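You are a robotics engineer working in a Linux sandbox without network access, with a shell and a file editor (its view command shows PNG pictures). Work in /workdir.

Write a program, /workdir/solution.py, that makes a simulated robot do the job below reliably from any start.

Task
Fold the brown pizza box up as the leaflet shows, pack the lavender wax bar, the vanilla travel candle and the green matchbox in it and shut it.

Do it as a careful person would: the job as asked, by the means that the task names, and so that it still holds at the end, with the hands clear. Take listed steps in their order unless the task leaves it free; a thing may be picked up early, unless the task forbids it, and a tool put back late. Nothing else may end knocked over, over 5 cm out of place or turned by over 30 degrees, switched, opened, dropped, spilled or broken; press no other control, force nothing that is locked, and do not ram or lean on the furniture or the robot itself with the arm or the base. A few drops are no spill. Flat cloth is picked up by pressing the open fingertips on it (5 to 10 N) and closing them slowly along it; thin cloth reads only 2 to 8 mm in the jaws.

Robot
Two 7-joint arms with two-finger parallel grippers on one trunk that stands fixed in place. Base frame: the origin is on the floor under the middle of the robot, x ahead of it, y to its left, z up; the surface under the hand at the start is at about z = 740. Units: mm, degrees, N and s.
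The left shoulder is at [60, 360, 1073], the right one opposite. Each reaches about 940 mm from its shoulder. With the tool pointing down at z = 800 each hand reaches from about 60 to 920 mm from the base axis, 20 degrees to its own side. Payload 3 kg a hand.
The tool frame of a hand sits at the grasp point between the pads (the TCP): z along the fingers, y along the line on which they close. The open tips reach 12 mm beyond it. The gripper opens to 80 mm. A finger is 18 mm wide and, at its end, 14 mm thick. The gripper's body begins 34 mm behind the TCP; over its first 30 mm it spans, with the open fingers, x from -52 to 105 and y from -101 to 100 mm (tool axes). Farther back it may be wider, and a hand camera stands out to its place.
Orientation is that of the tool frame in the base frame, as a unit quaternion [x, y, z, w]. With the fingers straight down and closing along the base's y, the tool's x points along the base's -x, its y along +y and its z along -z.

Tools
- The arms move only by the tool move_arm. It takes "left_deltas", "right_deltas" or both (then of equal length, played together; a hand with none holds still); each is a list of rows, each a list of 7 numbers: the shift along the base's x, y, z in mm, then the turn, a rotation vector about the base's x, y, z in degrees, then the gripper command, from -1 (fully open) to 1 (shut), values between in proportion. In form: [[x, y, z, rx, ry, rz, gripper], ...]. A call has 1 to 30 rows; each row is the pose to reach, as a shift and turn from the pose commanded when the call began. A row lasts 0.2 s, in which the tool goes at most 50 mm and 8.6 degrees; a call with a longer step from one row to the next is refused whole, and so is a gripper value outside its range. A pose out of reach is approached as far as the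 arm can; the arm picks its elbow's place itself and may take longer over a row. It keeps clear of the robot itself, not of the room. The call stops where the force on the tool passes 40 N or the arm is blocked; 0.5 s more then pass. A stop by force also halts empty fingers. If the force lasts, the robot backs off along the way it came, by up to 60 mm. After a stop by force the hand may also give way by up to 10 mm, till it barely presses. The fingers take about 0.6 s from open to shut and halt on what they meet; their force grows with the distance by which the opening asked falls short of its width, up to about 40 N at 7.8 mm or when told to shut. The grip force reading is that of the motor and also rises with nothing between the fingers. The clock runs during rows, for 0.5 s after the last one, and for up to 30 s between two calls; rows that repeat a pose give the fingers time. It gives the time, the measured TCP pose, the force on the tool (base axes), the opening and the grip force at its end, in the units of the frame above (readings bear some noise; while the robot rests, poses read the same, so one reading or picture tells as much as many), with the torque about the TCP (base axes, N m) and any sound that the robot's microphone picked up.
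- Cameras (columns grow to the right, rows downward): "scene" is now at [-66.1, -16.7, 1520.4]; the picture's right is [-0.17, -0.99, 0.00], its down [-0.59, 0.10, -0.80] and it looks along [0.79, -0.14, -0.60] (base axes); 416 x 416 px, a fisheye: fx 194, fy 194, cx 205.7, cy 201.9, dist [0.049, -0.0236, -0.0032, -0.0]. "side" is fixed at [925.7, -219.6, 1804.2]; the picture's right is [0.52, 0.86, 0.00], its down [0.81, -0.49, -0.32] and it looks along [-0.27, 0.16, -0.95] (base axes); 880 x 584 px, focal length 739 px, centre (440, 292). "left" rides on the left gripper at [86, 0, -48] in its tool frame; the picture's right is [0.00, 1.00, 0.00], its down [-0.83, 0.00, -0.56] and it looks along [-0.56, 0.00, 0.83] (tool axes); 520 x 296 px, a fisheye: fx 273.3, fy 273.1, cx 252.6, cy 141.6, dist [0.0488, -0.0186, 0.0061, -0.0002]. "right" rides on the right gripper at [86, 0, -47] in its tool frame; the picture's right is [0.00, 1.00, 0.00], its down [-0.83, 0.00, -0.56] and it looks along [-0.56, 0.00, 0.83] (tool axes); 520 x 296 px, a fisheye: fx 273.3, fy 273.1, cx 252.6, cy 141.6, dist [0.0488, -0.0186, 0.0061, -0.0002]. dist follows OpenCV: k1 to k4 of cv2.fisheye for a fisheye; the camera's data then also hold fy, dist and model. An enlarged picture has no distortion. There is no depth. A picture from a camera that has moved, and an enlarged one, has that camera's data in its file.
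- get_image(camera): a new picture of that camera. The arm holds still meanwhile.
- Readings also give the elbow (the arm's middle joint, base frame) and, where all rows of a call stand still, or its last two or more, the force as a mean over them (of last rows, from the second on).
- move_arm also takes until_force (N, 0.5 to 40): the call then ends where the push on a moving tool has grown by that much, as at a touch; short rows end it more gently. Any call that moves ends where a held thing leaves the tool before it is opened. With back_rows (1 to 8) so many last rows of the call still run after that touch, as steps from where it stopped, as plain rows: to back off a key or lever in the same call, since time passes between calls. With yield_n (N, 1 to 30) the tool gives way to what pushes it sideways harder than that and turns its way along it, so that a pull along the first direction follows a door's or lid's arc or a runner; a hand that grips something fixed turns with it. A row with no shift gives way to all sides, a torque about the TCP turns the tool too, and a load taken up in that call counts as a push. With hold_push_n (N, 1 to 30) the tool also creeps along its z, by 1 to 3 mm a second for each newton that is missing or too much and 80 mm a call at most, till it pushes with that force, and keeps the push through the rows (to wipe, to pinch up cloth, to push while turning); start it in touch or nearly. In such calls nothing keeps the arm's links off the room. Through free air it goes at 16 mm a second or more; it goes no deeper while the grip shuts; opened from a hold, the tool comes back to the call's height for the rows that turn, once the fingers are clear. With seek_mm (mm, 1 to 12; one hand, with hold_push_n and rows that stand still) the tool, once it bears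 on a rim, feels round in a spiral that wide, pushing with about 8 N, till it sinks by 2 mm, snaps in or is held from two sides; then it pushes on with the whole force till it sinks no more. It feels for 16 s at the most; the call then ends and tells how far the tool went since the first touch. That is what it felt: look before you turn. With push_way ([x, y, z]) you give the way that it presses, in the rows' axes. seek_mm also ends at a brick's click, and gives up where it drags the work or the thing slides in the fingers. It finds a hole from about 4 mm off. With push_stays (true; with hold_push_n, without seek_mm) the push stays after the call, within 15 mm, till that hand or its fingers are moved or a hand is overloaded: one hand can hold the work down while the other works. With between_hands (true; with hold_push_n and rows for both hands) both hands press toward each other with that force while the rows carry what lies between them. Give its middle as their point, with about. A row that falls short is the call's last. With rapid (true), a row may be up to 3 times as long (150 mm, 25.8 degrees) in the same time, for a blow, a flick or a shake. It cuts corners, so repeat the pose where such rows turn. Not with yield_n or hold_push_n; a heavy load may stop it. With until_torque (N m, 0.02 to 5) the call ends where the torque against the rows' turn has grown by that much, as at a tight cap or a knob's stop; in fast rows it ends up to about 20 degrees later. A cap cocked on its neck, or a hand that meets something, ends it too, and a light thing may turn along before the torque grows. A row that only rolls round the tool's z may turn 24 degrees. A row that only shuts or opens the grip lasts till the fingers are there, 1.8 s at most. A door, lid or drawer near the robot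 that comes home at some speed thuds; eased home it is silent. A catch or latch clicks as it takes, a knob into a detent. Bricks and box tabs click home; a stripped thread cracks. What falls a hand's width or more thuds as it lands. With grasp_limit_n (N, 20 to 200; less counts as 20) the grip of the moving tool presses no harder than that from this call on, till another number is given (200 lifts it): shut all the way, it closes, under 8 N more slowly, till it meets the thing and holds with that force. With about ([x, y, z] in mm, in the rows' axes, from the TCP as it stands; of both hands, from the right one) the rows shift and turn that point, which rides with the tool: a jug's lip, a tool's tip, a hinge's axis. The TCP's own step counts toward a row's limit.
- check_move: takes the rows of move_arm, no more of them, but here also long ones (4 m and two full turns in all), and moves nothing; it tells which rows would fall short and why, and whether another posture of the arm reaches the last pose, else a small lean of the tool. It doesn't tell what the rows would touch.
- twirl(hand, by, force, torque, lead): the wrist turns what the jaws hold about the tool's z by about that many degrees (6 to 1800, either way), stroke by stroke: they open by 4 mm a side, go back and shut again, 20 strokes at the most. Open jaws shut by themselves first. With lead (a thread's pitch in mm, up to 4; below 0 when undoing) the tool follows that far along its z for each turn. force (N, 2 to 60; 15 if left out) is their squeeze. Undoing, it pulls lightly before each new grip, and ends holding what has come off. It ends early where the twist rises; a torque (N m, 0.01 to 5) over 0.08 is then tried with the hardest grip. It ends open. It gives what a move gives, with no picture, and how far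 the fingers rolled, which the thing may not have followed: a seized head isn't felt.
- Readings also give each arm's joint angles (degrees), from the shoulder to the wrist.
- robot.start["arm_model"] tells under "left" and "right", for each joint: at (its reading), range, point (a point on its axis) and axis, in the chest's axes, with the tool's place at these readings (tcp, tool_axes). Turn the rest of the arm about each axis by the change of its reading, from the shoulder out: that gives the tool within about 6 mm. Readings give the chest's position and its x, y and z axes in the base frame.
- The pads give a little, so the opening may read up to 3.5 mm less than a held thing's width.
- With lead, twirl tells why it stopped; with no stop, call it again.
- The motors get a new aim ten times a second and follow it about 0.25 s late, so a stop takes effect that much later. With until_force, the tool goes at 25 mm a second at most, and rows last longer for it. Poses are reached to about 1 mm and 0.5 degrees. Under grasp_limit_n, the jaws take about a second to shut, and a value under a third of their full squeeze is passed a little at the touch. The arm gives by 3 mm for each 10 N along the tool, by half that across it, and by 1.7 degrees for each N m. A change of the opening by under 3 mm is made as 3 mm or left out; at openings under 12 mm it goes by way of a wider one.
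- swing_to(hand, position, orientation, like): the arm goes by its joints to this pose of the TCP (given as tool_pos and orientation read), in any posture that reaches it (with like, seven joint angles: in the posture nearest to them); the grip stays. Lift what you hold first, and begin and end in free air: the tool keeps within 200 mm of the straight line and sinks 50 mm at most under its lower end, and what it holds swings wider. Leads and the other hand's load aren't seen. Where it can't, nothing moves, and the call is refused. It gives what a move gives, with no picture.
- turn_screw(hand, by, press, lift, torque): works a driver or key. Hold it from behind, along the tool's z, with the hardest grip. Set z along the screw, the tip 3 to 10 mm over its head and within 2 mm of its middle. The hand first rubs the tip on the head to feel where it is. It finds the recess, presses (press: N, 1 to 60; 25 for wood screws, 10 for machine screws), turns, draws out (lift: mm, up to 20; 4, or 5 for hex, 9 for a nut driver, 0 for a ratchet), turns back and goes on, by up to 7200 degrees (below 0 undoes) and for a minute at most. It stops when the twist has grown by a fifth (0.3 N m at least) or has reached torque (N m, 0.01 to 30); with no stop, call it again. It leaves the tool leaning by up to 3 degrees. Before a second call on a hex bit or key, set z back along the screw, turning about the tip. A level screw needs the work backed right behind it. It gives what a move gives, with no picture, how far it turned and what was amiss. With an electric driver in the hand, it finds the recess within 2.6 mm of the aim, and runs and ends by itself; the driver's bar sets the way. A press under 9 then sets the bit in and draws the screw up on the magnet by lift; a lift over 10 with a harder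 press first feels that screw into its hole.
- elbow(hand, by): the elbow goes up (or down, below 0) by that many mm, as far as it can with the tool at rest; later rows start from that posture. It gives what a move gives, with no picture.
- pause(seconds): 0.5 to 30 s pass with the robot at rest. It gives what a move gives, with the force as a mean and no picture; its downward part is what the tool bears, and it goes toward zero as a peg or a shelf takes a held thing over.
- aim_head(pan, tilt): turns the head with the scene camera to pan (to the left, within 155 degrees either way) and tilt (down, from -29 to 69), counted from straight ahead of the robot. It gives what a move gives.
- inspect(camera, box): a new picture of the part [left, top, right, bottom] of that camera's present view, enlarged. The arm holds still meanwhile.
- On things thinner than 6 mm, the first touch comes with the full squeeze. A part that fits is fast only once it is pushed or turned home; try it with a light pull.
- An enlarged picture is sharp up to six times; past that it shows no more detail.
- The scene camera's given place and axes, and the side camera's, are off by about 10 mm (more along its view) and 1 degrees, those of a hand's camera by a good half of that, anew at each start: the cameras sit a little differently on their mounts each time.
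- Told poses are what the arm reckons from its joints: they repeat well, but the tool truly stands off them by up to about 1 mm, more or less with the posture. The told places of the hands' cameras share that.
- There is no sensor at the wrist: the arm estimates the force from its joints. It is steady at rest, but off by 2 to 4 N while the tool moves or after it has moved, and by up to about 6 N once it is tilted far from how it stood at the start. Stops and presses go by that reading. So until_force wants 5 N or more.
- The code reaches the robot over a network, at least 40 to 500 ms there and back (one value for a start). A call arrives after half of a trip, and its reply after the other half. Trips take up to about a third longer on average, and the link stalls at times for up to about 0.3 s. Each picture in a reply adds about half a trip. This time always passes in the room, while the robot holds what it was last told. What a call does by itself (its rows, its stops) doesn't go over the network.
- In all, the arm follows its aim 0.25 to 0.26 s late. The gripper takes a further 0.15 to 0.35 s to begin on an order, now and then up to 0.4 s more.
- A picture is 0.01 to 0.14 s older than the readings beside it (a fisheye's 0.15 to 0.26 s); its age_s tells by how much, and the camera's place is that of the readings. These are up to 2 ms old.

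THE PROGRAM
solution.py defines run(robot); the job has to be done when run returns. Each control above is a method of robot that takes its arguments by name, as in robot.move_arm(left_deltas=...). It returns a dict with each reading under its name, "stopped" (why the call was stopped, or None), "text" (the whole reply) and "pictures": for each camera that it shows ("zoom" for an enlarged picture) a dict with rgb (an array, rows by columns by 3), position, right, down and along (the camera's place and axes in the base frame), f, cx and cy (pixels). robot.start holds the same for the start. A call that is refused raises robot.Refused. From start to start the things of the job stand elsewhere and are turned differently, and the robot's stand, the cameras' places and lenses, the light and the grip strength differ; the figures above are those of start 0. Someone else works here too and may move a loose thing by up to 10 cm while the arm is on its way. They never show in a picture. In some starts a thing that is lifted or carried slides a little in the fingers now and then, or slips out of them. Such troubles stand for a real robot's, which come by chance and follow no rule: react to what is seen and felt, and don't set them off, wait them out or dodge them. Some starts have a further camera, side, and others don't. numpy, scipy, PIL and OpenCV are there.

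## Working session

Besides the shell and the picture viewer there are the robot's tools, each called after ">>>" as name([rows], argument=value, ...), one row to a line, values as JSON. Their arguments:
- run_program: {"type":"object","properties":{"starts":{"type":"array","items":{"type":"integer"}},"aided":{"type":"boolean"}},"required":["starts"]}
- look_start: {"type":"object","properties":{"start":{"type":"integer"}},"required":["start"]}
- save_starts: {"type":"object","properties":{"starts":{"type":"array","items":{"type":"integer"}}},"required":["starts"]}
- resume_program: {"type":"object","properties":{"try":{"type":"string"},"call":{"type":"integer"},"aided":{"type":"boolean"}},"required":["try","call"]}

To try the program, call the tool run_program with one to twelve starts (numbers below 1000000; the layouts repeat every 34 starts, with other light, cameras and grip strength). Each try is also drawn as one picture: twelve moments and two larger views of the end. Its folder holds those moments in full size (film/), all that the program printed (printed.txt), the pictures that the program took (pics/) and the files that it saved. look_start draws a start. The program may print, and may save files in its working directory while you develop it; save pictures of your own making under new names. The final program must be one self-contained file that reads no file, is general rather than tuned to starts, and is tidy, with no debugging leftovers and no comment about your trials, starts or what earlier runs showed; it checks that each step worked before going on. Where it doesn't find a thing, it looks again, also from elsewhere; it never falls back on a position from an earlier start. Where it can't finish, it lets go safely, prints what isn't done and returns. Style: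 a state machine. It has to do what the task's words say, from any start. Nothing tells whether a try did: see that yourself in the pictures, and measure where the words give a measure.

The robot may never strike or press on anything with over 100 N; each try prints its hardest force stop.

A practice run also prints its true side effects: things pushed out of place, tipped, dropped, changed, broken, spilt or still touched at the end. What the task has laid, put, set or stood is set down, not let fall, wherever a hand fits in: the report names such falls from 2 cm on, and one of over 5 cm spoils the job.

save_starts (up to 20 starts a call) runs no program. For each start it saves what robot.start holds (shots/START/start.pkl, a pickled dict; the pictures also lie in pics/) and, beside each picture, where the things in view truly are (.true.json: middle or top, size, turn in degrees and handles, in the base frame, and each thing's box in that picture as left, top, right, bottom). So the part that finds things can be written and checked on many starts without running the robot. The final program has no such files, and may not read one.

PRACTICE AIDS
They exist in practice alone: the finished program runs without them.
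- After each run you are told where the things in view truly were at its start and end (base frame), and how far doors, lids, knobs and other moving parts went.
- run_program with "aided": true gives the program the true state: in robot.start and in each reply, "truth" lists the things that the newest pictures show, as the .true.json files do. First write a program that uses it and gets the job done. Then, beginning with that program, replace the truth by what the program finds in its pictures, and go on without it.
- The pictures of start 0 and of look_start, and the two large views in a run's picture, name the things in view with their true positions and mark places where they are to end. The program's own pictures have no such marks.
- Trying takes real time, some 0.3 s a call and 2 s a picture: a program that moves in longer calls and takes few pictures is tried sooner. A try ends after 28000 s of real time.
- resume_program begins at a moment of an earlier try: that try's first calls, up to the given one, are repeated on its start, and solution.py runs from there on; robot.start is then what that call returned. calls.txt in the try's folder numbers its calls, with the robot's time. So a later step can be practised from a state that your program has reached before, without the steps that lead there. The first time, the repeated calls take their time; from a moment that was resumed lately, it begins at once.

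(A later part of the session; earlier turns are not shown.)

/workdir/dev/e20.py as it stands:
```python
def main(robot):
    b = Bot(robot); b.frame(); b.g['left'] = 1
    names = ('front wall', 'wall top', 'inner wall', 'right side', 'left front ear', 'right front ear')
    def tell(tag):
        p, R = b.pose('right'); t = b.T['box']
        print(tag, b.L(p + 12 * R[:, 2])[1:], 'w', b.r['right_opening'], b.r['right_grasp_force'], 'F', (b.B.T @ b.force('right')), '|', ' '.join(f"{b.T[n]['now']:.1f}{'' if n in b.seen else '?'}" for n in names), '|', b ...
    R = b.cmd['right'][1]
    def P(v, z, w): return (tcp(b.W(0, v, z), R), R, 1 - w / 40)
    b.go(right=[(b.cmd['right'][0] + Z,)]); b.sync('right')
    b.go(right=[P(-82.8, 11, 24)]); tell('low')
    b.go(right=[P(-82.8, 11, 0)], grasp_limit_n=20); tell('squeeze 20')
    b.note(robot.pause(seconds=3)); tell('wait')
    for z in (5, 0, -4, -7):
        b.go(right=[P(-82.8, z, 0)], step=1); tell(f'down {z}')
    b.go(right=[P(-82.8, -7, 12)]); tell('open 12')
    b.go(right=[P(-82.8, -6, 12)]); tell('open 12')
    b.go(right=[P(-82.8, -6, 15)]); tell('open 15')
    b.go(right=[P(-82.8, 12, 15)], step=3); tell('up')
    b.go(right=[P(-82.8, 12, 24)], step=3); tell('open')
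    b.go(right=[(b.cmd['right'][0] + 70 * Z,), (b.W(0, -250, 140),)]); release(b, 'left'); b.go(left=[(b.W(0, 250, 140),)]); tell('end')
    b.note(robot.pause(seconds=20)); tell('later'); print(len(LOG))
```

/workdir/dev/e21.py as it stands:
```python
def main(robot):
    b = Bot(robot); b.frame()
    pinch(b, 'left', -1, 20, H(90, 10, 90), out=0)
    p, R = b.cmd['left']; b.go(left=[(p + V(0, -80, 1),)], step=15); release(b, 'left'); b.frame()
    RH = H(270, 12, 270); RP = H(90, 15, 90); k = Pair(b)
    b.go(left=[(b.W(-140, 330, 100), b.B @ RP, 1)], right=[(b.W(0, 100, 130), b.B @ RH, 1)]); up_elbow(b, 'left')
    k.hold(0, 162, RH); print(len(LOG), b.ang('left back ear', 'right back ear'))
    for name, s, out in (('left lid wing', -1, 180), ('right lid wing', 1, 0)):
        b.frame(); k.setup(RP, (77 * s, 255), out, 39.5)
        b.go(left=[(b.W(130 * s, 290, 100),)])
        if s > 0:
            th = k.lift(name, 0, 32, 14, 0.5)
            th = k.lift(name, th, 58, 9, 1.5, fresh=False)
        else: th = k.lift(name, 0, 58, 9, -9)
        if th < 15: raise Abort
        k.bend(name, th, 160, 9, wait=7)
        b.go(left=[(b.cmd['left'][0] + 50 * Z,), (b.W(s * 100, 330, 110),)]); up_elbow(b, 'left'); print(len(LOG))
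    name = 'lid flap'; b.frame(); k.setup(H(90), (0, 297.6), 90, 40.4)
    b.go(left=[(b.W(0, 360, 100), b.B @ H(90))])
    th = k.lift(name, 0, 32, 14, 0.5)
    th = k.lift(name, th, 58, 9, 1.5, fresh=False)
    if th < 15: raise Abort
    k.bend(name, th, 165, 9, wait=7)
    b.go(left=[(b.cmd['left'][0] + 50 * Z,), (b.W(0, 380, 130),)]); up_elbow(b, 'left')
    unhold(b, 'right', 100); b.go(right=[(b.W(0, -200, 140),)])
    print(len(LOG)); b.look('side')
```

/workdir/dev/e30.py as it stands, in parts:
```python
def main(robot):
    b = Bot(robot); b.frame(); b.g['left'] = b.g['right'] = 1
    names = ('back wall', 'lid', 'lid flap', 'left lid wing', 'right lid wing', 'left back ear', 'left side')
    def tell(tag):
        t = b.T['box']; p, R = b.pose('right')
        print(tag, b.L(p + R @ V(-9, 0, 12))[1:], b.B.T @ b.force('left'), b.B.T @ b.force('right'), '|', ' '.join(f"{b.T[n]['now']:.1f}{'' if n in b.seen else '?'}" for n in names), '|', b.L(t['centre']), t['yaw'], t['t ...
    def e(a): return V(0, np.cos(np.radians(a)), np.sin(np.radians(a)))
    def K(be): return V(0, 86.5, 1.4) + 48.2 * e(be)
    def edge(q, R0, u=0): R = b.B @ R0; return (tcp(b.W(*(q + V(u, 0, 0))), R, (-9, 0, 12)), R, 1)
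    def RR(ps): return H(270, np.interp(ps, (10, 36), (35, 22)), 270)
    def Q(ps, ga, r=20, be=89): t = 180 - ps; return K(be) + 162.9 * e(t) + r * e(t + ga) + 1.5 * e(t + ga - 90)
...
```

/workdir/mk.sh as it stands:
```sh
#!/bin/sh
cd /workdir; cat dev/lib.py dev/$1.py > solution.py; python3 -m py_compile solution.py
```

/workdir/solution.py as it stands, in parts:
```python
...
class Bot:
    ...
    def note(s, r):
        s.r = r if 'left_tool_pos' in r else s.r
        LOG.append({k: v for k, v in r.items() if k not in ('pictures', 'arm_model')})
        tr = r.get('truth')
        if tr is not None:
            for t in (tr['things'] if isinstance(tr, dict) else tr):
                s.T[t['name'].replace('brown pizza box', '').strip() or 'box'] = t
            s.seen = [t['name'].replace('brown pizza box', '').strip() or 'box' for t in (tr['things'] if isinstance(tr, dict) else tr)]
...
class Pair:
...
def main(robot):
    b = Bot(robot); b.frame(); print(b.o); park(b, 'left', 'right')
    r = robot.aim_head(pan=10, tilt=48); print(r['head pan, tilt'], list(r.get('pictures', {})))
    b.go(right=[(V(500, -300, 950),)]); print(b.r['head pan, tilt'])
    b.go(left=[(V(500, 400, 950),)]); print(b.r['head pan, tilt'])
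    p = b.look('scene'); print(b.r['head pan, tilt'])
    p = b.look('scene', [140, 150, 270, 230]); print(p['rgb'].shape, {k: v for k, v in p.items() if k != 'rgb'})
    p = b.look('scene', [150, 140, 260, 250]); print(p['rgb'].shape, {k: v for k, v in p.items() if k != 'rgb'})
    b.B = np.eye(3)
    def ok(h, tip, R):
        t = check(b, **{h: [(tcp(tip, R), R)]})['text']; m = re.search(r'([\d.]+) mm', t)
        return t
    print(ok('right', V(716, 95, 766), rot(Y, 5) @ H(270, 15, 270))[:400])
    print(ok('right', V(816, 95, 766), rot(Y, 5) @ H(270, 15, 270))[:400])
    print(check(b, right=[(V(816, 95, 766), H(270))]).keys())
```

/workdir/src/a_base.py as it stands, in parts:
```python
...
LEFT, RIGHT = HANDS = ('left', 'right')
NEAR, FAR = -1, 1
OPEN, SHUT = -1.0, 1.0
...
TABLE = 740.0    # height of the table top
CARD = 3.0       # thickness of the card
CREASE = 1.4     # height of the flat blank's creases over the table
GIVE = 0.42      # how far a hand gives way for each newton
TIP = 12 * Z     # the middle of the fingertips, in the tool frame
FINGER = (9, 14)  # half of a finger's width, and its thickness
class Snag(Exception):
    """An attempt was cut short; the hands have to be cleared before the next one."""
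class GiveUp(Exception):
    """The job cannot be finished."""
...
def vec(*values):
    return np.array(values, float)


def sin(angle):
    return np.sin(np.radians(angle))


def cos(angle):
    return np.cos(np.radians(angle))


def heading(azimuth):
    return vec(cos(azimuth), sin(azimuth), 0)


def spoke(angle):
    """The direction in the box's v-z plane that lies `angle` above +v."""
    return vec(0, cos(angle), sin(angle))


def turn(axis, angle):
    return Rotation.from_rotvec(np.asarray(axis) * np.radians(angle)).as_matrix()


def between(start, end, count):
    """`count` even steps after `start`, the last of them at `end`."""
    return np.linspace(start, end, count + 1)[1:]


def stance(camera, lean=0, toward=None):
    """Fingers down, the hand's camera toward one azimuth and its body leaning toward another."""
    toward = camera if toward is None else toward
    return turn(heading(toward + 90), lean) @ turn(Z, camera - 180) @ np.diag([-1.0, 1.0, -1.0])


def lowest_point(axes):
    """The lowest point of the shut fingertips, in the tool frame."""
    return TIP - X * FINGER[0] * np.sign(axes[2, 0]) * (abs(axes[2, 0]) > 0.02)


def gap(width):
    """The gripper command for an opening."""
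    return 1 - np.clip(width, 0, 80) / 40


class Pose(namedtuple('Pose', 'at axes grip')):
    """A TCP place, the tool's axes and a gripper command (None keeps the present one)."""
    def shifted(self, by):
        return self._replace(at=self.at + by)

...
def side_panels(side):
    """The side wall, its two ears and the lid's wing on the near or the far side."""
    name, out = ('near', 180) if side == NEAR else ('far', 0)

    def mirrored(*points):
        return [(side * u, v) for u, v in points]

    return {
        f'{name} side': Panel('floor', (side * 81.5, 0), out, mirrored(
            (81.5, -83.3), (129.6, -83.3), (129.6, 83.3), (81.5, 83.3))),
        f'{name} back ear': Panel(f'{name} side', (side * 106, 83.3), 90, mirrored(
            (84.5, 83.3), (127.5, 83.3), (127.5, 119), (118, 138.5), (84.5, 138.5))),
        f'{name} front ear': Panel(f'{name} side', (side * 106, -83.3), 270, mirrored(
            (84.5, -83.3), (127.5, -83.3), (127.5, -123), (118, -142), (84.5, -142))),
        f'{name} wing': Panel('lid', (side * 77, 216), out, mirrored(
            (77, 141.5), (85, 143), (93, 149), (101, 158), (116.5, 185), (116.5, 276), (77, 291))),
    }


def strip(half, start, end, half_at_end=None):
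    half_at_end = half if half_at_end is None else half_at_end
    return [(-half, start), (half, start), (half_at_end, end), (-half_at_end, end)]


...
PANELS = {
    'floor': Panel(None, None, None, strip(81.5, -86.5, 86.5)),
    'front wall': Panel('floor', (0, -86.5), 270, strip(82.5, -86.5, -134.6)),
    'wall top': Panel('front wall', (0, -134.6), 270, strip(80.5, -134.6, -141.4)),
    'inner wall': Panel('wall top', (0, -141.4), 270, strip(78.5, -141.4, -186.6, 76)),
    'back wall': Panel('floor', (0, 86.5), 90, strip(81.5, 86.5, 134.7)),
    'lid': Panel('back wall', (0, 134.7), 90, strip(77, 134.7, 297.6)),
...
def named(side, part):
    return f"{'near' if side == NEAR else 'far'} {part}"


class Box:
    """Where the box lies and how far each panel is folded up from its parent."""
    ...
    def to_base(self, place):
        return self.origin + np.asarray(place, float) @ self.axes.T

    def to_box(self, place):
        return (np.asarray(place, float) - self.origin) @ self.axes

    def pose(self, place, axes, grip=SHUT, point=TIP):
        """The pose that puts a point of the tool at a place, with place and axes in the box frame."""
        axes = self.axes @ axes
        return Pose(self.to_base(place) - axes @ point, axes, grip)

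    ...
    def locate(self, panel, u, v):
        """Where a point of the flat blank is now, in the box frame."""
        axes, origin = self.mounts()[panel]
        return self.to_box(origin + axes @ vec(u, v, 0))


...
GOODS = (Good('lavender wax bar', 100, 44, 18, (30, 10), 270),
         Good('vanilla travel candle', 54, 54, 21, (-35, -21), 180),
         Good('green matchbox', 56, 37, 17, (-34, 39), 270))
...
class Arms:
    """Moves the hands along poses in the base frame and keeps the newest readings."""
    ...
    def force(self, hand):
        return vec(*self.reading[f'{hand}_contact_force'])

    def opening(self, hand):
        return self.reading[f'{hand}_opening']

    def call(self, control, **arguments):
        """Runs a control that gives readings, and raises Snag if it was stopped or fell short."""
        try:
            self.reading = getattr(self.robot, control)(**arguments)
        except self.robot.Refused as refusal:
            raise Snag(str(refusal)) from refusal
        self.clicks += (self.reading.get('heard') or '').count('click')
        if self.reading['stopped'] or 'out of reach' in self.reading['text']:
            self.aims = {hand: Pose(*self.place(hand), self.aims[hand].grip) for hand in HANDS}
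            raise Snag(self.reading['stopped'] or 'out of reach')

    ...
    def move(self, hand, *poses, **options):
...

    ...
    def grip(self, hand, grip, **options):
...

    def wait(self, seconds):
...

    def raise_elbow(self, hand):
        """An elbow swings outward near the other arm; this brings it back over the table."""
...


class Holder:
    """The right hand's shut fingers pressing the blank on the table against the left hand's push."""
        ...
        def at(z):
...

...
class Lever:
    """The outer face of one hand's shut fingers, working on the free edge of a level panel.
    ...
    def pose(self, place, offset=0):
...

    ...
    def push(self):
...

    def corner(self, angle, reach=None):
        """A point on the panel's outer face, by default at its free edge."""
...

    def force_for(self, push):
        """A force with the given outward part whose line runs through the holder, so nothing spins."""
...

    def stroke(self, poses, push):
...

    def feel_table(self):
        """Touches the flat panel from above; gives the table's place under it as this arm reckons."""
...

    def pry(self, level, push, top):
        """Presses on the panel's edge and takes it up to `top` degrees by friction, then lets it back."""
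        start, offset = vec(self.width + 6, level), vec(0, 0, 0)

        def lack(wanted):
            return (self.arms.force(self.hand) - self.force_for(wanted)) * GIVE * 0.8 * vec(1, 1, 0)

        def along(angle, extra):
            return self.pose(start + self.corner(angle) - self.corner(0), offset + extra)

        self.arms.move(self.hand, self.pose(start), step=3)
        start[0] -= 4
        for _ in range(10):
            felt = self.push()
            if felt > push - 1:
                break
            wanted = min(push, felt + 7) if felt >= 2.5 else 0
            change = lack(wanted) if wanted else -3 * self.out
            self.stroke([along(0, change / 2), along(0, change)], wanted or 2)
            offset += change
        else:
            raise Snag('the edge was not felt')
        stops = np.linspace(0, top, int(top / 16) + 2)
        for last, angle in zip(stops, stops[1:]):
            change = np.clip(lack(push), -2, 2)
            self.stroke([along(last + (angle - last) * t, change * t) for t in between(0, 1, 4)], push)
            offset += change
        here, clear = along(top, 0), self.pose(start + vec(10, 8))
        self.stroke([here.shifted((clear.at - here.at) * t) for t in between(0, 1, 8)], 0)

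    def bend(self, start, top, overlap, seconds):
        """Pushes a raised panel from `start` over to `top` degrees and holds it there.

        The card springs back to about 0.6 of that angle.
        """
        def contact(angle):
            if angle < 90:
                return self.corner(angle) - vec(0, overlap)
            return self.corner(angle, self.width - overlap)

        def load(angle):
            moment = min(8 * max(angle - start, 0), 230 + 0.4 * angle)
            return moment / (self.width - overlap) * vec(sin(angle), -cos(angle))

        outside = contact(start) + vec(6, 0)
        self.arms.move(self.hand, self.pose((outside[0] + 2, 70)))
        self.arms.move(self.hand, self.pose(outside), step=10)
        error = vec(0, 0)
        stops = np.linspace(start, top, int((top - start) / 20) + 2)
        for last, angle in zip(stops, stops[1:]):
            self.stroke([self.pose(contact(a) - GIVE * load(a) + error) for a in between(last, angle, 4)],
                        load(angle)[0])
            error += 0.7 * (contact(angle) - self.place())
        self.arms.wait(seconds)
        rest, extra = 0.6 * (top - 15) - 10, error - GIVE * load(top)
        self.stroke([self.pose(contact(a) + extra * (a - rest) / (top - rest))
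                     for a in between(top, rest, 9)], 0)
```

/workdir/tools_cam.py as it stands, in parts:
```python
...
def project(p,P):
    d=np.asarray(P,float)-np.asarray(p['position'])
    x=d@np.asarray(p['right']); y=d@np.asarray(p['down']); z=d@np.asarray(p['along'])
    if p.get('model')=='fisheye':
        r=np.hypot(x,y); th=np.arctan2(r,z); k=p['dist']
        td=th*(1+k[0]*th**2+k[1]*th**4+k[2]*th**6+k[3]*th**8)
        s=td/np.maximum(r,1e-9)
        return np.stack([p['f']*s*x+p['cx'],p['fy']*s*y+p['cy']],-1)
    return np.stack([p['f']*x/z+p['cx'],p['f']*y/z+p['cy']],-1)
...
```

```bash
cd /workdir && python3 - <<'E'
s=open('src/a_base.py').read()
a=s.index('    def pry(self'); b=s.index('    def bend(self')
s=s[:a]+'''    def pry(self, start, top, level, push):
        """Presses on the panel's edge with the fingertips at `level`, takes it up by friction from
        `start` to `top` degrees and lets it back."""
        home = vec(self.corner(start)[0] + 2, level)
        offset = vec(0, 0, 0)

        def lack(wanted):
            return (self.arms.force(self.hand) - self.force_for(wanted)) * GIVE * 0.8 * vec(1, 1, 0)

        def along(angle, extra):
            return self.pose(home + self.corner(angle) - self.corner(start), offset + extra)

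        self.arms.move(self.hand, self.pose(home + vec(4, 0)), step=3)
        for _ in range(10):
            felt = self.push()
            if felt > push - 1:
                break
            wanted = min(push, felt + 7) if felt >= 2.5 else 0
            change = lack(wanted) if wanted else -3 * self.out
            change[2] = np.clip(0.7 * (level + 0.5 - self.place()[1]), -1, 1)
            self.stroke([along(start, change / 2), along(start, change)], wanted or 2)
            offset += change
        else:
            raise Snag('the edge was not felt')
        stops = np.linspace(start, top, int((top - start) / 16) + 2)
        for last, angle in zip(stops, stops[1:]):
            change = np.clip(lack(push), -2, 2)
            self.stroke([along(last + (angle - last) * t, change * t) for t in between(0, 1, 4)], push)
            offset += change
        here, clear = along(top, 0), self.pose(home + vec(10, 8))
        self.stroke([here.shifted((clear.at - here.at) * t) for t in between(0, 1, 8)], 0)

'''+s[b:]
open('src/a_base.py','w').write(s)
E
cat > src/c_job.py <<'E'


# ---------------------------------------------------------------------------- the job

class State(enum.Enum):
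    """The states in their order; the value says what is not done while a state lasts."""
    SURVEY = 'finding the flat box'
    PLACE = 'bringing the flat box to the table\'s edge'
    CALIBRATE = 'lining the cameras up'
    RAISE_SIDES = 'raising the sides'
    BEND_SIDES = 'standing the sides up'
    EARS = 'folding the ears in'
    RAISE_FRONT = 'raising the front wall'
    LOCK_FRONT = 'locking the inner wall'
    SHIFT = 'bringing the lid within reach'
    WINGS = 'folding the lid\'s wings up'
    FLAP = 'folding the lid\'s flap up'
    BACK_WALL = 'folding the back wall up'
    PACK = 'packing the goods'
    SHUT_LID = 'shutting the lid'
    DONE = 'nothing'


class Job:
    """One method for each state: it returns True once its goal is seen to be met, and otherwise
    makes one attempt at the first thing that is missing."""

    def __init__(self, robot):
        self.arms = Arms(robot)
        self.sight = Sight(robot, self.arms)
        self.box = None
        self.attempts = Counter()

    def step(self, state):
        """Runs a state once and gives the state that follows."""
        try:
            if getattr(self, state.name.lower())():
                return list(State)[list(State).index(state) + 1]
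        except Snag as snag:
            print(f'{state.value}: {snag}')
        self.clear_hands()
        if self.box:
            self.box = self.sight.follow(self.box)
        return state

    def attempt(self, what, limit=5):
        """Counts an attempt, and tells how many came before it."""
        self.attempts[what] += 1
        if self.attempts[what] > limit:
            raise GiveUp(f'could not {what}')
        return self.attempts[what] - 1

    def expect(self, **angles):
        """Tells the sight which panels are about to move, and where they should come to rest."""
        self.sight.expect({name.replace('_', ' '): angle for name, angle in angles.items()})

    # ------------------------------------------------------------------------ common moves

    def outlook(self, hand):
        """Where a hand waits, with its camera on the box."""
        x, y = (self.box.x, self.box.y) if self.box else (600, 20)
        if hand == LEFT:
            return Pose(vec(x, y + 250, TABLE + 280), stance(90), OPEN)
        return Pose(vec(x, y - 190, TABLE + 280), stance(270), OPEN)

    def clear_hands(self):
        """Lets go, backs both hands off and takes them to their outlooks."""
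        arms = self.arms
        for _ in range(4):
            try:
                for hand in HANDS:
                    aim = arms.aims[hand]
                    if aim.at[2] < TABLE + 200:
                        if aim.grip > 0.9 and arms.opening(hand) > 1.5:
                            arms.grip(hand, gap(arms.opening(hand) + 14))
                        arms.shift(hand, -10 * aim.axes[:, 2], step=4)
                        arms.shift(hand, -60 * aim.axes[:, 2])
                high = {hand: aim._replace(at=vec(*aim.at[:2], max(aim.at[2], TABLE + 230)))
                        for hand, aim in arms.aims.items()}
                arms.go(**high)
                for hand in HANDS:
                    arms.raise_elbow(hand)
                arms.go(grasp_limit_n=200, **{hand: [self.outlook(hand)] * 3 for hand in HANDS})
                return
            except Snag as snag:
                print(f'clearing the hands: {snag}')
        raise GiveUp('could not clear the hands')

    def pinch_side(self, hand, side, v, lean, height=26, splay=0):
        """Takes a standing side wall by its faces and holds it `splay` degrees outward."""
        axes = turn(Y, side * splay) @ stance(90 if hand == LEFT else 270, lean)
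        u = side * (81.5 + height * np.tan(np.radians(splay)))
        self.arms.move(hand, self.box.pose((u + side * 6, v, 130), axes, gap(40)),
                       self.box.pose((u + side * 6, v, 70), axes, gap(40)),
                       self.box.pose((u, v, height), axes, gap(40)))
        self.arms.grip(hand, SHUT)
        if not 1.2 < self.arms.opening(hand) < 8:
            raise Snag('the side wall is not in the fingers')

    def release_side(self, hand):
        self.arms.grip(hand, gap(32))
        self.arms.shift(hand, -70 * self.arms.aims[hand].axes[:, 2])

    def left_lever(self, panel, along, axes, holder_at, holder_lean):
        """Presses the blank down with the right hand and brings the left over a side, wing or flap."""
        box, (_, crease, out, outline) = self.box, PANELS[panel]
        width = max(vec(*corner, 0) @ heading(out) for corner in outline) - vec(*crease, 0) @ heading(out)
        crease = (along, crease[1]) if out == 90 else (crease[0], along)
        over = vec(*crease, 100) + (width + 10) * heading(out)
        self.arms.move(LEFT, box.pose((over[0], max(over[1] + 40, holder_at + 200), 110), axes))
        self.arms.raise_elbow(LEFT)
        holder = Holder(self.arms, box, holder_at, holder_lean)
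        self.arms.move(LEFT, box.pose(over + 40 * Y, axes))
        return Lever(self.arms, box, LEFT, axes, crease, out, width, holder)

    def leave_lever(self):
        arms = self.arms
        arms.shift(LEFT, 60 * Z)
        arms.shift(LEFT, vec(0, 120, 40))
        arms.shift(RIGHT, 10 * Z, step=3)

    def raise_panel(self, panel, lever, push):
        """Pries a flat panel up far enough for the fingers to get behind it."""
        edge = lever.crease + lever.out * lever.width
        if self.sight.table_edge - edge[0] > 7:
            lever.arms.move(LEFT, lever.pose((lever.width + 7, 50)), lever.pose((lever.width + 7, -2)))
            lever.pry(0, 57, -10, push - 5)
            return
        level = lever.feel_table()
        if self.box[panel] < 5:
            lever.pry(0, 31, level, push)
        lever.pry(8, 57, level + 1.2, push - 5)

    # ------------------------------------------------------------------------ the states

    def survey(self):
        if self.box:
            return True
        self.attempt('find the flat box', 3)
        self.clear_hands()
        self.box = self.sight.find_blank()
        return False

    def place(self):
        """Drags the blank square to the table's edge, with its near side overhanging."""
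        box, arms = self.box, self.arms
        goal = Box(self.sight.table_edge + 85, 135)
        miss = goal.origin - box.origin
        if abs(miss[0]) < 10 and abs(miss[1]) < 15 and abs(box.yaw) < 2.5:
            return True
        self.attempt('drag the flat box into place', 7)

        def poses(t, z):
            there = Box(*(box.origin + miss * t)[:2], box.yaw * (1 - t))
            return {hand: there.pose((0, v, z), axes, point=lowest_point(axes))
                    for hand, v, axes in ((LEFT, 210, stance(90, 10)), (RIGHT, -60, stance(270, 15)))}

        def go(steps, **options):
            arms.go(**{hand: [step[hand] for step in steps] for hand in HANDS}, **options)

        pressed = CARD - 6 * GIVE
        go([poses(0, 60), poses(0, CARD + 4)])
        go([poses(0, pressed)], step=1.5)
        count = int(max(np.linalg.norm(miss), 3 * abs(box.yaw)) / 8) + 1
        self.sight.expect_move(goal)
        go([poses(t, pressed) for t in between(0, 1.05, count)])
        return False

    def calibrate(self):
        """Looks at the flat blank with the hands turned, which shows how each camera sits."""
        if self.sight.calibrated:
            return True
        self.attempt('line the cameras up', 3)
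        for turned, back in ((180, -90), (0, 90)):
            self.arms.go(**{hand: [Pose(self.outlook(hand).at + back * X, stance(turned), OPEN)] * 3
                            for hand in HANDS})
            self.sight.keep_hand_views()
            self.arms.go(**{hand: [self.outlook(hand)] * 3 for hand in HANDS})
        self.box = self.sight.calibrate(self.box)
        return True

    def raise_sides(self):
        for side, v in ((NEAR, 38), (FAR, 28)):
            panel = named(side, 'side')
            if self.box[panel] < 17:
                self.attempt(f'raise the {panel}')
                self.sight.expect({panel: 26})
                self.raise_panel(panel, self.left_lever(panel, v, stance(90, 15), -v, 15), 13)
                self.leave_lever()
                return False
        return True

    def bend_sides(self):
        for side in (FAR, NEAR):
            panel = named(side, 'side')
            if self.box[panel] < 66:
                self.attempt(f'stand the {panel} up')
                self.sight.expect({panel: 77})
                self.left_lever(panel, -30, stance(90, 15), -168, 15).bend(self.box[panel], 130, 10, 10)
                self.leave_lever()
                return False
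        return True

    def ears(self):
        for end, part in ((1, 'back ear'), (-1, 'front ear')):
            for side in (NEAR, FAR):
                panel = named(side, part)
                if self.box[panel] < 74:
                    self.attempt(f'fold the {panel} in')
                    self.sight.expect({panel: 87})
                    self.fold_ear(side, end, self.box[panel])
                    return False
        return True

    def fold_ear(self, side, end, start):
        """One hand holds the side wall; the other sweeps the ear round, well past square."""
        box, arms = self.box, self.arms
        sweeper, holder = (LEFT, RIGHT) if end > 0 else (RIGHT, LEFT)
        axes = stance(180 - 90 * end, 10)

        def behind(angle, clearance=0, z=30):
            along, outward = vec(-side * sin(angle), end * cos(angle), 0), vec(side * cos(angle), end * sin(angle), 0)
            depth = np.abs(outward @ axes[:, :2]) @ FINGER + CARD / 2 + clearance
            return box.pose(vec(side * 86, end * 84.3, z) + 37 * along + depth * outward, axes)

        start = max(start - 15, 0)
        arms.move(sweeper, box.pose((side * 100, end * 170, 130), axes))
        self.pinch_side(holder, side, -end * 45, 15, splay=7)
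        arms.move(sweeper, behind(start, 14, 90), behind(start, 14))
        arms.move(sweeper, *map(behind, np.linspace(start, 150, 16)))
        arms.wait(6)
        arms.move(sweeper, *map(behind, between(150, 70, 7)), behind(70, 0, 90))
        self.release_side(holder)

    def raise_front(self):
        if self.box.locate('inner wall', 0, -186.6)[2] > 14:
            return True
        self.attempt('raise the front wall')
        self.sight.expect({'front wall': 10, 'wall top': 2, 'inner wall': 1})
        self.pinch_side(LEFT, NEAR, 55, 25)
        lever = Lever(self.arms, self.box, RIGHT, stance(180), (-45, -86.5), 270, 103.1)
        lever.pry(0, 42, lever.feel_table(), 9)
        return False

    def lock_front(self):
        """Rolls the front wall up and the inner wall over the ears, and clicks its tabs home."""
        box, arms = self.box, self.arms
        if arms.clicks and box['front wall'] > 80 and box['wall top'] + box['inner wall'] > 165:
            return True
        self.attempt('lock the inner wall', 4)
        self.sight.expect({'front wall': 89, 'wall top': 87, 'inner wall': 92, 'near side': 89, 'far side': 89,
                           'near front ear': 90, 'far front ear': 90})
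        arms.clicks = 0

        def jaws(middle, z, width):
            return box.pose((0, middle, z), stance(180), gap(width))

        def leading(out, up):
            """The jaws wide open, with the leading finger's outer face at a place from the crease."""
            return jaws(-86.5 - out - 13 - 25, up + CREASE, 50)

        def on_inner_wall(angle, reach, crease):
            return (-crease - reach * sin(angle) + 1.5 * cos(angle), 48 + reach * cos(angle) + 1.5 * sin(angle))

        self.pinch_side(LEFT, NEAR, 55, 25)
        arms.move(RIGHT, leading(112, 100), leading(112, 6), leading(108, 6))
        reaches = [(a, np.interp(a, (6, 40, 105), (100, 88, 84))) for a in between(6, 105, 18)]
        arms.move(RIGHT, *[leading(reach * cos(a), reach * sin(a)) for a, reach in reaches])
        arms.move(RIGHT, *[leading(*on_inner_wall(a, np.interp(a, (30, 90), (41, 50)), 3)) for a in between(30, 90, 10)])
        sag = 2
        for angle, outer in ((105, 10), (120, 7), (135, 4), (150, 2.5), (165, 1.5), (180, 1.5)):
            out, up = on_inner_wall(angle, 34, 6.8)
            arms.move(RIGHT, jaws(-86.5 - (out + outer) / 2, up + CREASE - sag, outer - out), step=2)
            sag = np.clip(GIVE * arms.force(RIGHT)[2], 0, 7)
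        arms.grip(RIGHT, SHUT)
        arms.grip(RIGHT, gap(24))
        arms.move(RIGHT, jaws(-82.8, 20, 24), jaws(-82.8, 11, 24))
        arms.grip(RIGHT, SHUT, grasp_limit_n=20)
        for z in (5, 0, -4, -7):
            arms.move(RIGHT, jaws(-82.8, z, 0), step=1)
            if arms.clicks > 1 or arms.force(RIGHT)[2] > 30:
                break
        arms.grip(RIGHT, gap(12))
        arms.move(RIGHT, jaws(-82.8, -6, 12), step=1)
        arms.move(RIGHT, jaws(-82.8, 12, 15), step=3)
        arms.move(RIGHT, jaws(-82.8, 12, 24), jaws(-82.8, 90, 24))
        self.release_side(LEFT)
        return False

    def shift(self):
        """Slides the tray until the lid is in both hands' reach and only its near wing overhangs."""
        box, arms = self.box, self.arms
        goal = Box(self.sight.table_edge + 102, 15)
        miss = goal.origin - box.origin
        if abs(miss[0]) < 5 and abs(miss[1]) < 15 and abs(box.yaw) < 4:
            return True
        self.attempt('slide the tray along')
        self.pinch_side(LEFT, NEAR, 20, 10)
        self.sight.expect_move(goal)
        arms.move(LEFT, goal.pose((-81.5, 20, 27), stance(90, 10)), step=15, swing=2)
        self.release_side(LEFT)
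        return False

    def wings(self):
        for side in (NEAR, FAR):
            panel = named(side, 'wing')
            if self.box[panel] < 88:
                self.attempt(f'fold the {panel} up', 7)
                lever = self.left_lever(panel, 255, stance(90, 15), 164, 12)
                if self.box[panel] < 17:
                    self.sight.expect({panel: 27})
                    self.raise_panel(panel, lever, 14)
                else:
                    self.sight.expect({panel: 96})
                    lever.bend(self.box[panel], 160, 9, 7)
                self.leave_lever()
                return False
        return True

    def flap(self):
        """The flap is left short of square: its spring against the front wall holds the lid shut."""
        if self.box['flap'] > 55:
            return True
        self.attempt('fold the flap up', 7)
        if self.box['flap'] < 17:
            self.sight.expect({'flap': 28})
            self.raise_panel('flap', self.left_lever('flap', 0, stance(180, 15), 166, 12), 13)
        else:
            self.sight.expect({'flap': 64})
            self.left_lever('flap', 0, stance(90, 8), 166, 12).bend(self.box['flap'], 105, 9, 8)
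        self.leave_lever()
        return False

    def back_wall(self):
        """Swings the lid up by its flap, kept straight so that the back wall's crease does the bending."""
        box, arms = self.box, self.arms
        if box['back wall'] > 25:
            return True
        self.attempt('fold the back wall up', 3)
        self.sight.expect({'back wall': 38, 'lid': 0, 'flap': 62})

        def on_flap(wall, flap, depth=18, pull=0, grip=SHUT):
            place = vec(0, 86.5, CREASE) + (211.1 + pull) * spoke(wall) + depth * spoke(wall + flap)
            return box.pose(place, stance(180, 90 - wall - flap, 90), grip)

        start = (box['back wall'] + 0.77 * box['lid'], box['flap'] + 5)
        self.pinch_side(RIGHT, NEAR, -50, 32, height=34)
        arms.move(LEFT, on_flap(*start, 90, grip=gap(40)), on_flap(*start, grip=gap(40)))
        arms.grip(LEFT, SHUT)
        if not 1.2 < arms.opening(LEFT) < 8:
            raise Snag('the flap is not in the fingers')
        arms.move(LEFT, *[on_flap(a, np.interp(a, (20, 95), (70, 46)), pull=5) for a in between(start[0], 95, 24)])
        arms.wait(8)
        arms.move(LEFT, *[on_flap(*angles, pull=3) for angles in between(vec(95, 46), vec(50, 62), 10)])
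        arms.grip(LEFT, gap(40))
        arms.move(LEFT, on_flap(50, 62, 90, grip=gap(40)))
        self.release_side(RIGHT)
        return False

    def pack(self):
        for good in GOODS:
            place, azimuth = self.sight.find_good(good, self.box)
            if np.abs(self.box.to_box(place)[:2]).max() > 75:
                self.attempt(f'pack the {good.name}')
                self.carry(good, place, azimuth)
                return False
        return True

    def carry(self, good, place, azimuth):
        box, arms = self.box, self.arms
        wide = gap(good.width + 24)

        def over(z, grip=wide):
            axes = stance(270 if good.length == good.width else 180 + azimuth % 180)
            return Pose(vec(*place[:2], TABLE + z) - axes @ TIP, axes, grip)

        def in_box(z, grip=SHUT):
            return box.pose((*good.spot, z), stance(good.camera), grip)

        for _ in range(3):
            arms.move(RIGHT, over(110), over(110), over(110))
            aimed_at = place
            place, azimuth = self.sight.close_look(good, place)
            if np.linalg.norm(place - aimed_at) < 15:
                break
        arms.move(RIGHT, over(45), over(7))
        arms.grip(RIGHT, SHUT, grasp_limit_n=20)
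        if abs(arms.opening(RIGHT) - good.width) > 5:
            raise Snag(f'the {good.name} is not in the fingers')
        arms.move(RIGHT, over(75, SHUT), in_box(75))
        arms.move(RIGHT, in_box(18))
        arms.move(RIGHT, in_box(9.5), step=2)
        arms.grip(RIGHT, gap(good.width + 8))
        arms.shift(RIGHT, 110 * Z)

    def shut_lid(self):
        """Swings the lid over, tucks its flap behind the front wall and presses the lid level."""
        box, arms = self.box, self.arms
        if box['back wall'] > 80 and box['back wall'] + box['lid'] > 175:
            return True
        self.attempt('shut the lid', 4)
        self.sight.expect({'back wall': 89, 'lid': 91, 'flap': 89})

        def lid_crease(wall):
            return vec(0, 86.5, CREASE) + 48.2 * spoke(wall)

        def behind_lid(wall, lid, clearance=0):
            slope = wall + lid
            place = lid_crease(wall) + 164.4 * spoke(slope) + 1.5 * spoke(slope - 90) - 16 * spoke(max(slope, 45))
            return box.pose(place + 25 * X + clearance, stance(90, 45), point=TIP - FINGER[0] * X)

        def on_flap(rise, flap, clearance=0):
            """The right fingers on the flap's outer face, with the lid `rise` degrees above level."""
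            slope = 180 - rise
            place = lid_crease(89) + 162.9 * spoke(slope) + 20 * spoke(slope + flap) + 1.5 * spoke(slope + flap - 90)
            return box.pose(place - 25 * X + clearance, stance(270, np.interp(rise, (10, 36), (35, 22))),
                            point=TIP - FINGER[0] * X)

        def astride(rise, clearance=0):
            """The open left hand, with one finger behind the back wall and the other on the lid."""
            lean = rise + 8.5
            return box.pose(vec(30, 88.5, 38) + 40 * spoke(180 - lean) + clearance, stance(180, lean, 90), OPEN)

        def on_front(v, z):
            return box.pose((0, v, z), stance(270, 40))

        start = vec(box['back wall'] - 4, box['lid'])
        arms.go(right=[on_front(-110, 100), on_front(-86, 56)],
                left=[behind_lid(*start, vec(0, 70, 110)), behind_lid(*start, 50 * Y)])
        arms.move(RIGHT, on_front(-86, 43), step=1.5)
        arms.move(LEFT, behind_lid(*start), step=10)
        marks = [start, *(vec(wall, max(lid, start[1])) for wall, lid in ((55, 5), (85, 12), (90, 25), (90, 40), (90, 51)))]
        arms.move(LEFT, *[behind_lid(*angles) for a, b in zip(marks, marks[1:]) for angles in between(a, b, 5)])

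        arms.shift(RIGHT, 12 * Z, step=3)
        arms.move(RIGHT, on_front(-136, 73), on_front(-146, 173).shifted(box.axes @ (-25 * X)),
                  on_flap(39, 62, 20 * spoke(120)), on_flap(39, 62, 4 * spoke(120)))
        arms.move(RIGHT, on_flap(36, 66), step=4)
        arms.move(LEFT, behind_lid(90, 51, 25 * spoke(50)), box.pose((30, 110, 178), stance(90, 45)),
                  astride(38, vec(0, 45, 70)))
        arms.move(LEFT, astride(38, vec(0, 10, 10)))
        arms.move(LEFT, astride(36), step=3)

        marks = np.array([(36, 66), (29, 80), (23, 96), (18, 108), (13, 108), (9.5, 104)])
        for a, b in zip(marks, marks[1:]):
            arms.go(right=[on_flap(*angles) for angles in between(a, b, 4)],
                    left=[astride(rise - 1) for rise, _ in between(a, b, 4)])
        arms.move(RIGHT, on_flap(9.5, 104, 14 * spoke(165)), step=3)
        arms.move(LEFT, astride(-1), swing=1.5)
        arms.wait(10)
        arms.move(LEFT, astride(6), swing=2)
        arms.move(LEFT, astride(6, vec(0, 10, 5)), step=2)
        arms.go(right=on_flap(9.5, 104, vec(0, -70, 100)), left=astride(10, vec(0, 60, 120)))
        return False


def run(robot):
    job, state = Job(robot), State.SURVEY
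    try:
        while state is not State.DONE:
            state = job.step(state)
        print('The box is folded, packed and shut.')
    except GiveUp as reason:
        states = list(State)
        print(f'Stopped: {reason}. Not done:', ', '.join(s.value for s in states[states.index(state):-1]))
        try:
            job.clear_hands()
        except GiveUp:
            pass
E
cat > src/shim_log.py <<'E'


# ======================================================================== development only
import pickle, sys, time, traceback
LOG = []; TRUTH = {}; TRACE = open('trace.txt', 'w')
TNAME = {'left side': 'near side', 'right side': 'far side', 'left back ear': 'near back ear', 'right back ear': 'far back ear',
         'left front ear': 'near front ear', 'right front ear': 'far front ear', 'left lid wing': 'near wing', 'right lid wing': 'far wing', 'lid flap': 'flap'}
ORDER = ['near side', 'far side', 'near back ear', 'far back ear', 'near front ear', 'far front ear', 'front wall', 'wall top', 'inner wall', 'near wing', 'far wing', 'flap', 'back wall', 'lid']
CUR = {'state': None, 'n': 0}
def trace(*a): print(*a, file=TRACE, flush=True)
def note_truth(r):
    tr = r.get('truth')
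    if tr is None: return
    for t in (tr['things'] if isinstance(tr, dict) else tr):
        n = t['name'].replace('brown pizza box', '').strip() or 'box'
        TRUTH[TNAME.get(n, n)] = dict(t, n=CUR['n'])
class Spy:
    def __init__(s, robot): s.__dict__['robot'] = robot; note_truth(robot.start)
    def __getattr__(s, name):
        f = getattr(s.robot, name)
        if name in ('start', 'Refused'): return f
        def g(**kw):
            r = f(**kw); CUR['n'] += 1; note_truth(r)
            fr = [(x.name, x.lineno) for x in traceback.extract_stack()[:-1] if x.filename.endswith('solution.py')]
            e = {k: v for k, v in r.items() if k not in ('pictures', 'arm_model', 'truth', 'text')}
            e.update(n=CUR['n'], call=name, state=CUR['state'], stack=fr, T={k: dict(v) for k, v in TRUTH.items()}, kw={k: v for k, v in kw.items() if 'deltas' not in k})
            if r.get('stopped') or 'out of reach' in r['text'] or 'short' in r['text']:
                e['text'] = r['text']; trace('  STOP', CUR['n'], [x for x in fr if x[0] not in ('call', 'play', 'go', 'move', 'run', 'step', 'run0')][-3:], (r.get('stopped') or r['text'])[:150].replace('\n', ' '))
            if r.get('heard'): trace('  heard', CUR['n'], r['heard'])
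            LOG.append(e); return r
        return g
def true_box():
    t = TRUTH['box']
    return Box(t['centre'][0], t['centre'][1], t['yaw'], {k: TRUTH[k]['now'] if k in TRUTH else 0.0 for k in PANELS if k != 'floor'})
def line(b): return f'{b.x:.1f} {b.y:.1f} {b.yaw:.1f} | ' + ' '.join(f'{b[k]:.0f}' for k in ORDER)
step0 = Job.step
def step(self, state):
    CUR['state'] = state.name
    if STOP_AT and state.name == STOP_AT: return State.DONE
    n = CUR['n']; new = step0(self, state)
    if CUR['n'] > n and self.box:
        trace(CUR['n'], state.name, 'seen', line(self.box))
        if 'box' in TRUTH and not CUR.get('stub'): trace(CUR['n'], ' ' * len(state.name), 'true', line(true_box()))
    return new
Job.step = step
STOP_AT = None; START_AT = None
run0 = run
def run(robot):
    t = time.time()
    try:
        if START_AT:
            job, state = Job(Spy(robot)), State[START_AT]; resume(job)
            while state is not State.DONE: state = job.step(state)
        else: run0(Spy(robot))
    finally:
        trace('calls', CUR['n'], 'seconds', round(time.time() - t))
        pickle.dump(LOG, open('log.pkl', 'wb'))
E
cat > src/shim_stub.py <<'E'

CUR['stub'] = True
LOOKS = []
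def project(p, P):
    d = np.asarray(P, float) - np.asarray(p['position'])
    x = d @ np.asarray(p['right']); y = d @ np.asarray(p['down']); z = d @ np.asarray(p['along'])
    if p.get('model') == 'fisheye':
        r = np.hypot(x, y); th = np.arctan2(r, z); k = p['dist']
        s = th * (1 + k[0] * th**2 + k[1] * th**4 + k[2] * th**6 + k[3] * th**8) / np.maximum(r, 1e-9)
        return np.stack([p['f'] * s * x + p['cx'], p['fy'] * s * y + p['cy']], -1)
    return np.stack([p['f'] * x / z + p['cx'], p['f'] * y / z + p['cy']], -1)
class Sight:
    def __init__(s, robot, arms): s.robot = robot; s.arms = arms; s.calibrated = False; s.table_edge = None; s.edges = []; s.expected = {}; s.scene = None
    def expect(s, a): s.expected.update(a)
    def expect_move(s, g): pass
    def shot(s, cam, box=None):
        r = s.robot.get_image(camera=cam) if box is None else s.robot.inspect(camera=cam, box=box)
        return list(r['pictures'].values())[0]
    def keep(s, kind, views):
        LOOKS.append(dict(kind=kind, n=CUR['n'], state=CUR['state'], views=views, T={k: dict(v) for k, v in TRUTH.items()}, expected=s.expected, reading={k: v for k, v in s.arms.reading.items() if k not in ('pictures', 'arm_model', 'truth', 'text')}))
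        pickle.dump(LOOKS[-1], open(f'look{len(LOOKS):02d}.pkl', 'wb'))
    def zoom(s, P):
        if s.scene is None: s.scene = s.shot('scene')
        q = project(s.scene, P); lo, hi = q.min(0), q.max(0); c = (lo + hi) / 2; h = (hi - lo).max() / 2
        return s.shot('scene', [int(c[0] - h), int(c[1] - h), int(c[0] + h) + 1, int(c[1] + h) + 1])
    def edge(s, p):
        x = np.arange(380, 640, 1.0); y = p['position'][1] * 0.6 + np.arange(-250, 250, 4.0)
        P = np.stack([*np.meshgrid(x, y, indexing='ij'), np.full((len(x), len(y)), TABLE)], -1)
        q = project(p, P).astype(np.float32); im = cv2.remap(p['rgb'], q[..., 0], q[..., 1], cv2.INTER_LINEAR).astype(float) + 8
        c = np.log(im[..., 0] / im[..., 2]); ok = (q[..., 0] > 0) & (q[..., 0] < 519) & (q[..., 1] > 0) & (q[..., 1] < 295)
        d = np.clip(c[:-4] - c[4:], 0, 0.25) * (ok[:-4] & ok[4:])
        return x[np.argmax(cv2.GaussianBlur(d.mean(1), (1, 5), 1))] + 2
    def find_blank(s):
        s.arms.call('aim_head', pan=8, tilt=48); s.scene = s.shot('scene')
        v = dict(scene=s.scene, zoom=s.zoom([(x, y, TABLE) for x in (400, 900) for y in (-400, 520)]), left=s.shot('left'), right=s.shot('right'))
        s.keep('survey', v); e = [s.edge(v[h]) for h in HANDS]; s.table_edge = np.mean(e); trace('edge', e)
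        return true_box()
    def follow(s, box):
        b = true_box()
        v = dict(zoom=s.zoom(b.to_base([(u, v, z) for u in (-150, 150) for v in (-210, 360) for z in (0, 60)])), left=s.shot('left'), right=s.shot('right'))
        s.keep('follow', v); s.expected = {}
        return true_box()
    def keep_hand_views(s): s.keep('calib', {h: s.shot(h) for h in HANDS})
    def calibrate(s, box): s.calibrated = True; return true_box()
    def find_good(s, good, box):
        if good is GOODS[0]: s.keep('goods', dict(zoom=s.zoom([(x, y, TABLE) for x in (450, 900) for y in (-600, 100)])))
        t = TRUTH[good.name]; return vec(*t['centre']), t['yaw']
    def close_look(s, good, place):
        s.keep('close ' + good.name, dict(right=s.shot('right'))); t = TRUTH[good.name]
        trace('  close', good.name, place, t['centre'], t['yaw']); return vec(*t['centre']), t['yaw']
def resume(job):
    job.sight.table_edge = RESUME['edge']; job.sight.calibrated = True; job.arms.clicks = RESUME.get('clicks', 0)
    job.sight.shot('left'); job.sight.shot('right'); job.box = true_box()
E
cat > build.sh <<'E'
#!/bin/sh
# build.sh stub|log|final ["extra python"]
cd /workdir
case $1 in
 stub) cat src/a_base.py src/c_job.py src/shim_log.py src/shim_stub.py > solution.py;;
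 log) cat src/a_base.py src/b_sight.py src/c_job.py src/shim_log.py src/shim_real.py > solution.py;;
 final) cat src/a_base.py src/b_sight.py src/c_job.py > solution.py;;
esac
[ -n "$2" ] && echo "$2" >> solution.py
python3 -m py_compile solution.py
E
chmod +x build.sh; ./build.sh stub
```

```text
(no output)
```

>>> run_program(starts=[28], aided=true)

```text
start 28: the program ran to its end; ended at 14 s after 16 calls; force stops 0; side effects: none; picture: runs/059_start28/film.png
truly, at the start (base frame, mm): brown pizza box middle [598.0, 5.0, 741.0], turned 0.0 degrees; lavender wax bar middle [671.0, -320.0, 749.0], turned -143.0 degrees; brown pizza box inside top [598.0, 7.0, 743.0], turned 0.0 degrees; vanilla travel candle middle [507.0, -354.0, 751.0], turned -128.0 degrees; green matchbox middle [715.0, -224.0, 748.0], turned -108.0 degrees; brown pizza box left side middle [493.0, 4.0, 741.0], turned to 0.0 degrees (shut 90.0, open 0.0); brown pizza box left back ear middle [492.0, 114.0, 741.0], turned to 0.0 degrees (shut 90.0, open 0.0); brown pizza box back wall middle [598.0, 116.0, 741.0], turned to -0.0 degrees (shut 90.0, open 0.0); brown pizza box left front ear middle [493.0, -108.0, 741.0], turned to -0.0 degrees (shut 90.0, open 0.0); brown pizza box left lid wing middle [501.0, 224.0, 741.0], turned to 0.0 degrees (shut 90.0, open 0.0); brown pizza box front wall middle [599.0, -106.0, 741.0], turned to -0.0 degrees (shut 90.0, open 0.0); brown pizza box lid middle [597.0, 221.0, 741.0], turned to 0.0 degrees (shut 90.0, open 0.0); brown pizza box wall top middle [599.0, -133.0, 741.0], turned to -0.0 degrees (shut 90.0, open 0.0); brown pizza box right side middle [704.0, 6.0, 741.0], turned to 0.0 degrees (shut 90.0, open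 0.0); brown pizza box right back ear middle [703.0, 116.0, 741.0], turned to 0.0 degrees (shut 90.0, open 0.0); brown pizza box inner wall middle [599.0, -160.0, 741.0], turned to 0.0 degrees (shut 90.0, open 0.0)
truly, at the end (base frame, mm): brown pizza box middle [598.0, 5.0, 741.0], turned 0.0 degrees; lavender wax bar middle [671.0, -320.0, 749.0], turned -143.0 degrees; brown pizza box inside top [598.0, 7.0, 743.0], turned 0.0 degrees; vanilla travel candle middle [507.0, -354.0, 751.0], turned -128.0 degrees; green matchbox middle [715.0, -224.0, 748.0], turned -108.0 degrees; brown pizza box left side middle [493.0, 4.0, 741.0], turned to 0.0 degrees (shut 90.0, open 0.0); brown pizza box left back ear middle [492.0, 114.0, 741.0], turned to 0.0 degrees (shut 90.0, open 0.0); brown pizza box back wall middle [598.0, 116.0, 741.0], turned to -0.0 degrees (shut 90.0, open 0.0); brown pizza box left front ear middle [493.0, -108.0, 741.0], turned to -0.0 degrees (shut 90.0, open 0.0); brown pizza box left lid wing middle [501.0, 224.0, 741.0], turned to 0.0 degrees (shut 90.0, open 0.0); brown pizza box front wall middle [599.0, -106.0, 741.0], turned to -0.0 degrees (shut 90.0, open 0.0); brown pizza box lid middle [597.0, 221.0, 741.0], turned to 0.0 degrees (shut 90.0, open 0.0); brown pizza box wall top middle [599.0, -133.0, 741.0], turned to -0.0 degrees (shut 90.0, open 0.0); brown pizza box right side middle [704.0, 6.0, 741.0], turned to 0.0 degrees (shut 90.0, open 0.0); brown pizza box right back ear middle [703.0, 116.0, 741.0], turned to 0.0 degrees (shut 90.0, open 0.0); brown pizza box inner wall middle [599.0, -160.0, 741.0], turned to 0.0 degrees (shut 90.0, open 0.0)
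truly, parts that move: brown pizza box left side turns from 90 (shut) to 0 (open) degrees: 0 at the start, 0 to 0 on the way, 0 at the end; brown pizza box left back ear turns from 90 (shut) to 0 (open) degrees: 0 at the start, 0 to 0 on the way, 0 at the end; brown pizza box back wall turns from 90 (shut) to 0 (open) degrees: -0 at the start, -0 to -0 on the way, -0 at the end; brown pizza box left front ear turns from 90 (shut) to 0 (open) degrees: -0 at the start, -0 to -0 on the way, -0 at the end; brown pizza box left lid wing turns from 90 (shut) to 0 (open) degrees: 0 at the start, 0 to 0 on the way, 0 at the end; brown pizza box front wall turns from 90 (shut) to 0 (open) degrees: -0 at the start, -0 to -0 on the way, -0 at the end; brown pizza box lid turns from 90 (shut) to 0 (open) degrees: 0 at the start, 0 to 0 on the way, 0 at the end; brown pizza box wall top turns from 90 (shut) to 0 (open) degrees: -0 at the start, -0 to -0 on the way, -0 at the end
clearing the hands: out of reach
clearing the hands: out of reach
clearing the hands: out of reach
clearing the hands: out of reach
Stopped: could not clear the hands. Not done: finding the flat box, bringing the flat box to the table's edge, lining the cameras up, raising the sides, standing the sides up, folding the ears in, raising the front wall, locking the inner wall, bringing the lid within reach, folding the lid's wings up, folding the lid's flap up, folding the back wall up, packing the goods, shutting the lid
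clearing the hands: out of reach
clearing the hands: out of reach
clearing the hands: out of reach
clearing the hands: out of reach
```

```bash
cd /workdir && head -c 900 runs/059_start28/trace.txt; python3 - <<'E'
import pickle
L=pickle.load(open('/workdir/runs/059_start28/log.pkl','rb'))
for e in L[:3]: print(e['call'], e.get('text'))
E
```

```text
  STOP 2 [('survey', 548), ('clear_hands', 490), ('raise_elbow', 273)] time_s: 2.2 left_tool_pos: [482.6, 50.1, 1002.5] left_orientation: [0.0, 1.0, 0.0, 0.0] left_contact_force: [0.0, 0.0, -0.1] left_wrist_torque: [-0.01
  STOP 4 [('survey', 548), ('clear_hands', 490), ('raise_elbow', 273)] time_s: 3.8 left_tool_pos: [482.6, 50.1, 1002.5] left_orientation: [0.0, 1.0, 0.0, 0.0] left_contact_force: [0.1, 0.0, 0.0] left_wrist_torque: [0.0, 0
  STOP 6 [('survey', 548), ('clear_hands', 490), ('raise_elbow', 273)] time_s: 5.5 left_tool_pos: [482.6, 50.1, 1002.5] left_orientation: [0.0, 1.0, 0.0, 0.0] left_contact_force: [0.0, 0.1, 0.0] left_wrist_torque: [0.0, 0
  STOP 8 [('survey', 548), ('clear_hands', 490), ('raise_elbow', 273)] time_s: 7.2 left_tool_pos: [482.6, 50.1, 1002.5] left_orientation: [0.0, 1.0, 0.0, 0.0] left_contact_force: [0.0, 0.0, 0.0] left_wrist_torque: [0.01, 
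  STOP 10 [(move_arm None
elbow time_s: 2.2
left_tool_pos: [482.6, 50.1, 1002.5]
left_orientation: [0.0, 1.0, 0.0, 0.0]
left_contact_force: [0.0, 0.0, -0.1]
left_wrist_torque: [-0.01, 0.0, 0.0]
left_opening: 80.0
left_grasp_force: 0.0
left_joint angles: [27.8, 0.7, 8.5, 128.5, -0.1, 50.8, 36.3]
left_elbow: [130.0, 308.9, 1387.9]
left hand out of reach, approached as far as the arm can: row 1
right_tool_pos: [545.4, -379.6, 1018.7]
right_orientation: [0.0, 1.0, 0.0, 0.0]
right_contact_force: [0.0, -0.1, 0.0]
right_wrist_torque: [-0.02, 0.01, 0.01]
right_opening: 80.0
right_grasp_force: 0.0
right_joint angles: [-3.0, -6.9, 0.7, 134.8, 0.1, 52.1, -2.4]
right_elbow: [104.0, -360.9, 1397.0]
chest position: [-0.0, -0.0, 1073.1]
chest axes: [[1.0, 0.0, 0.0], [0.0, 1.0, 0.0], [0.0, 0.0, 1.0]]
head pan, tilt: [-30.8, 49.2]
move_arm None
```

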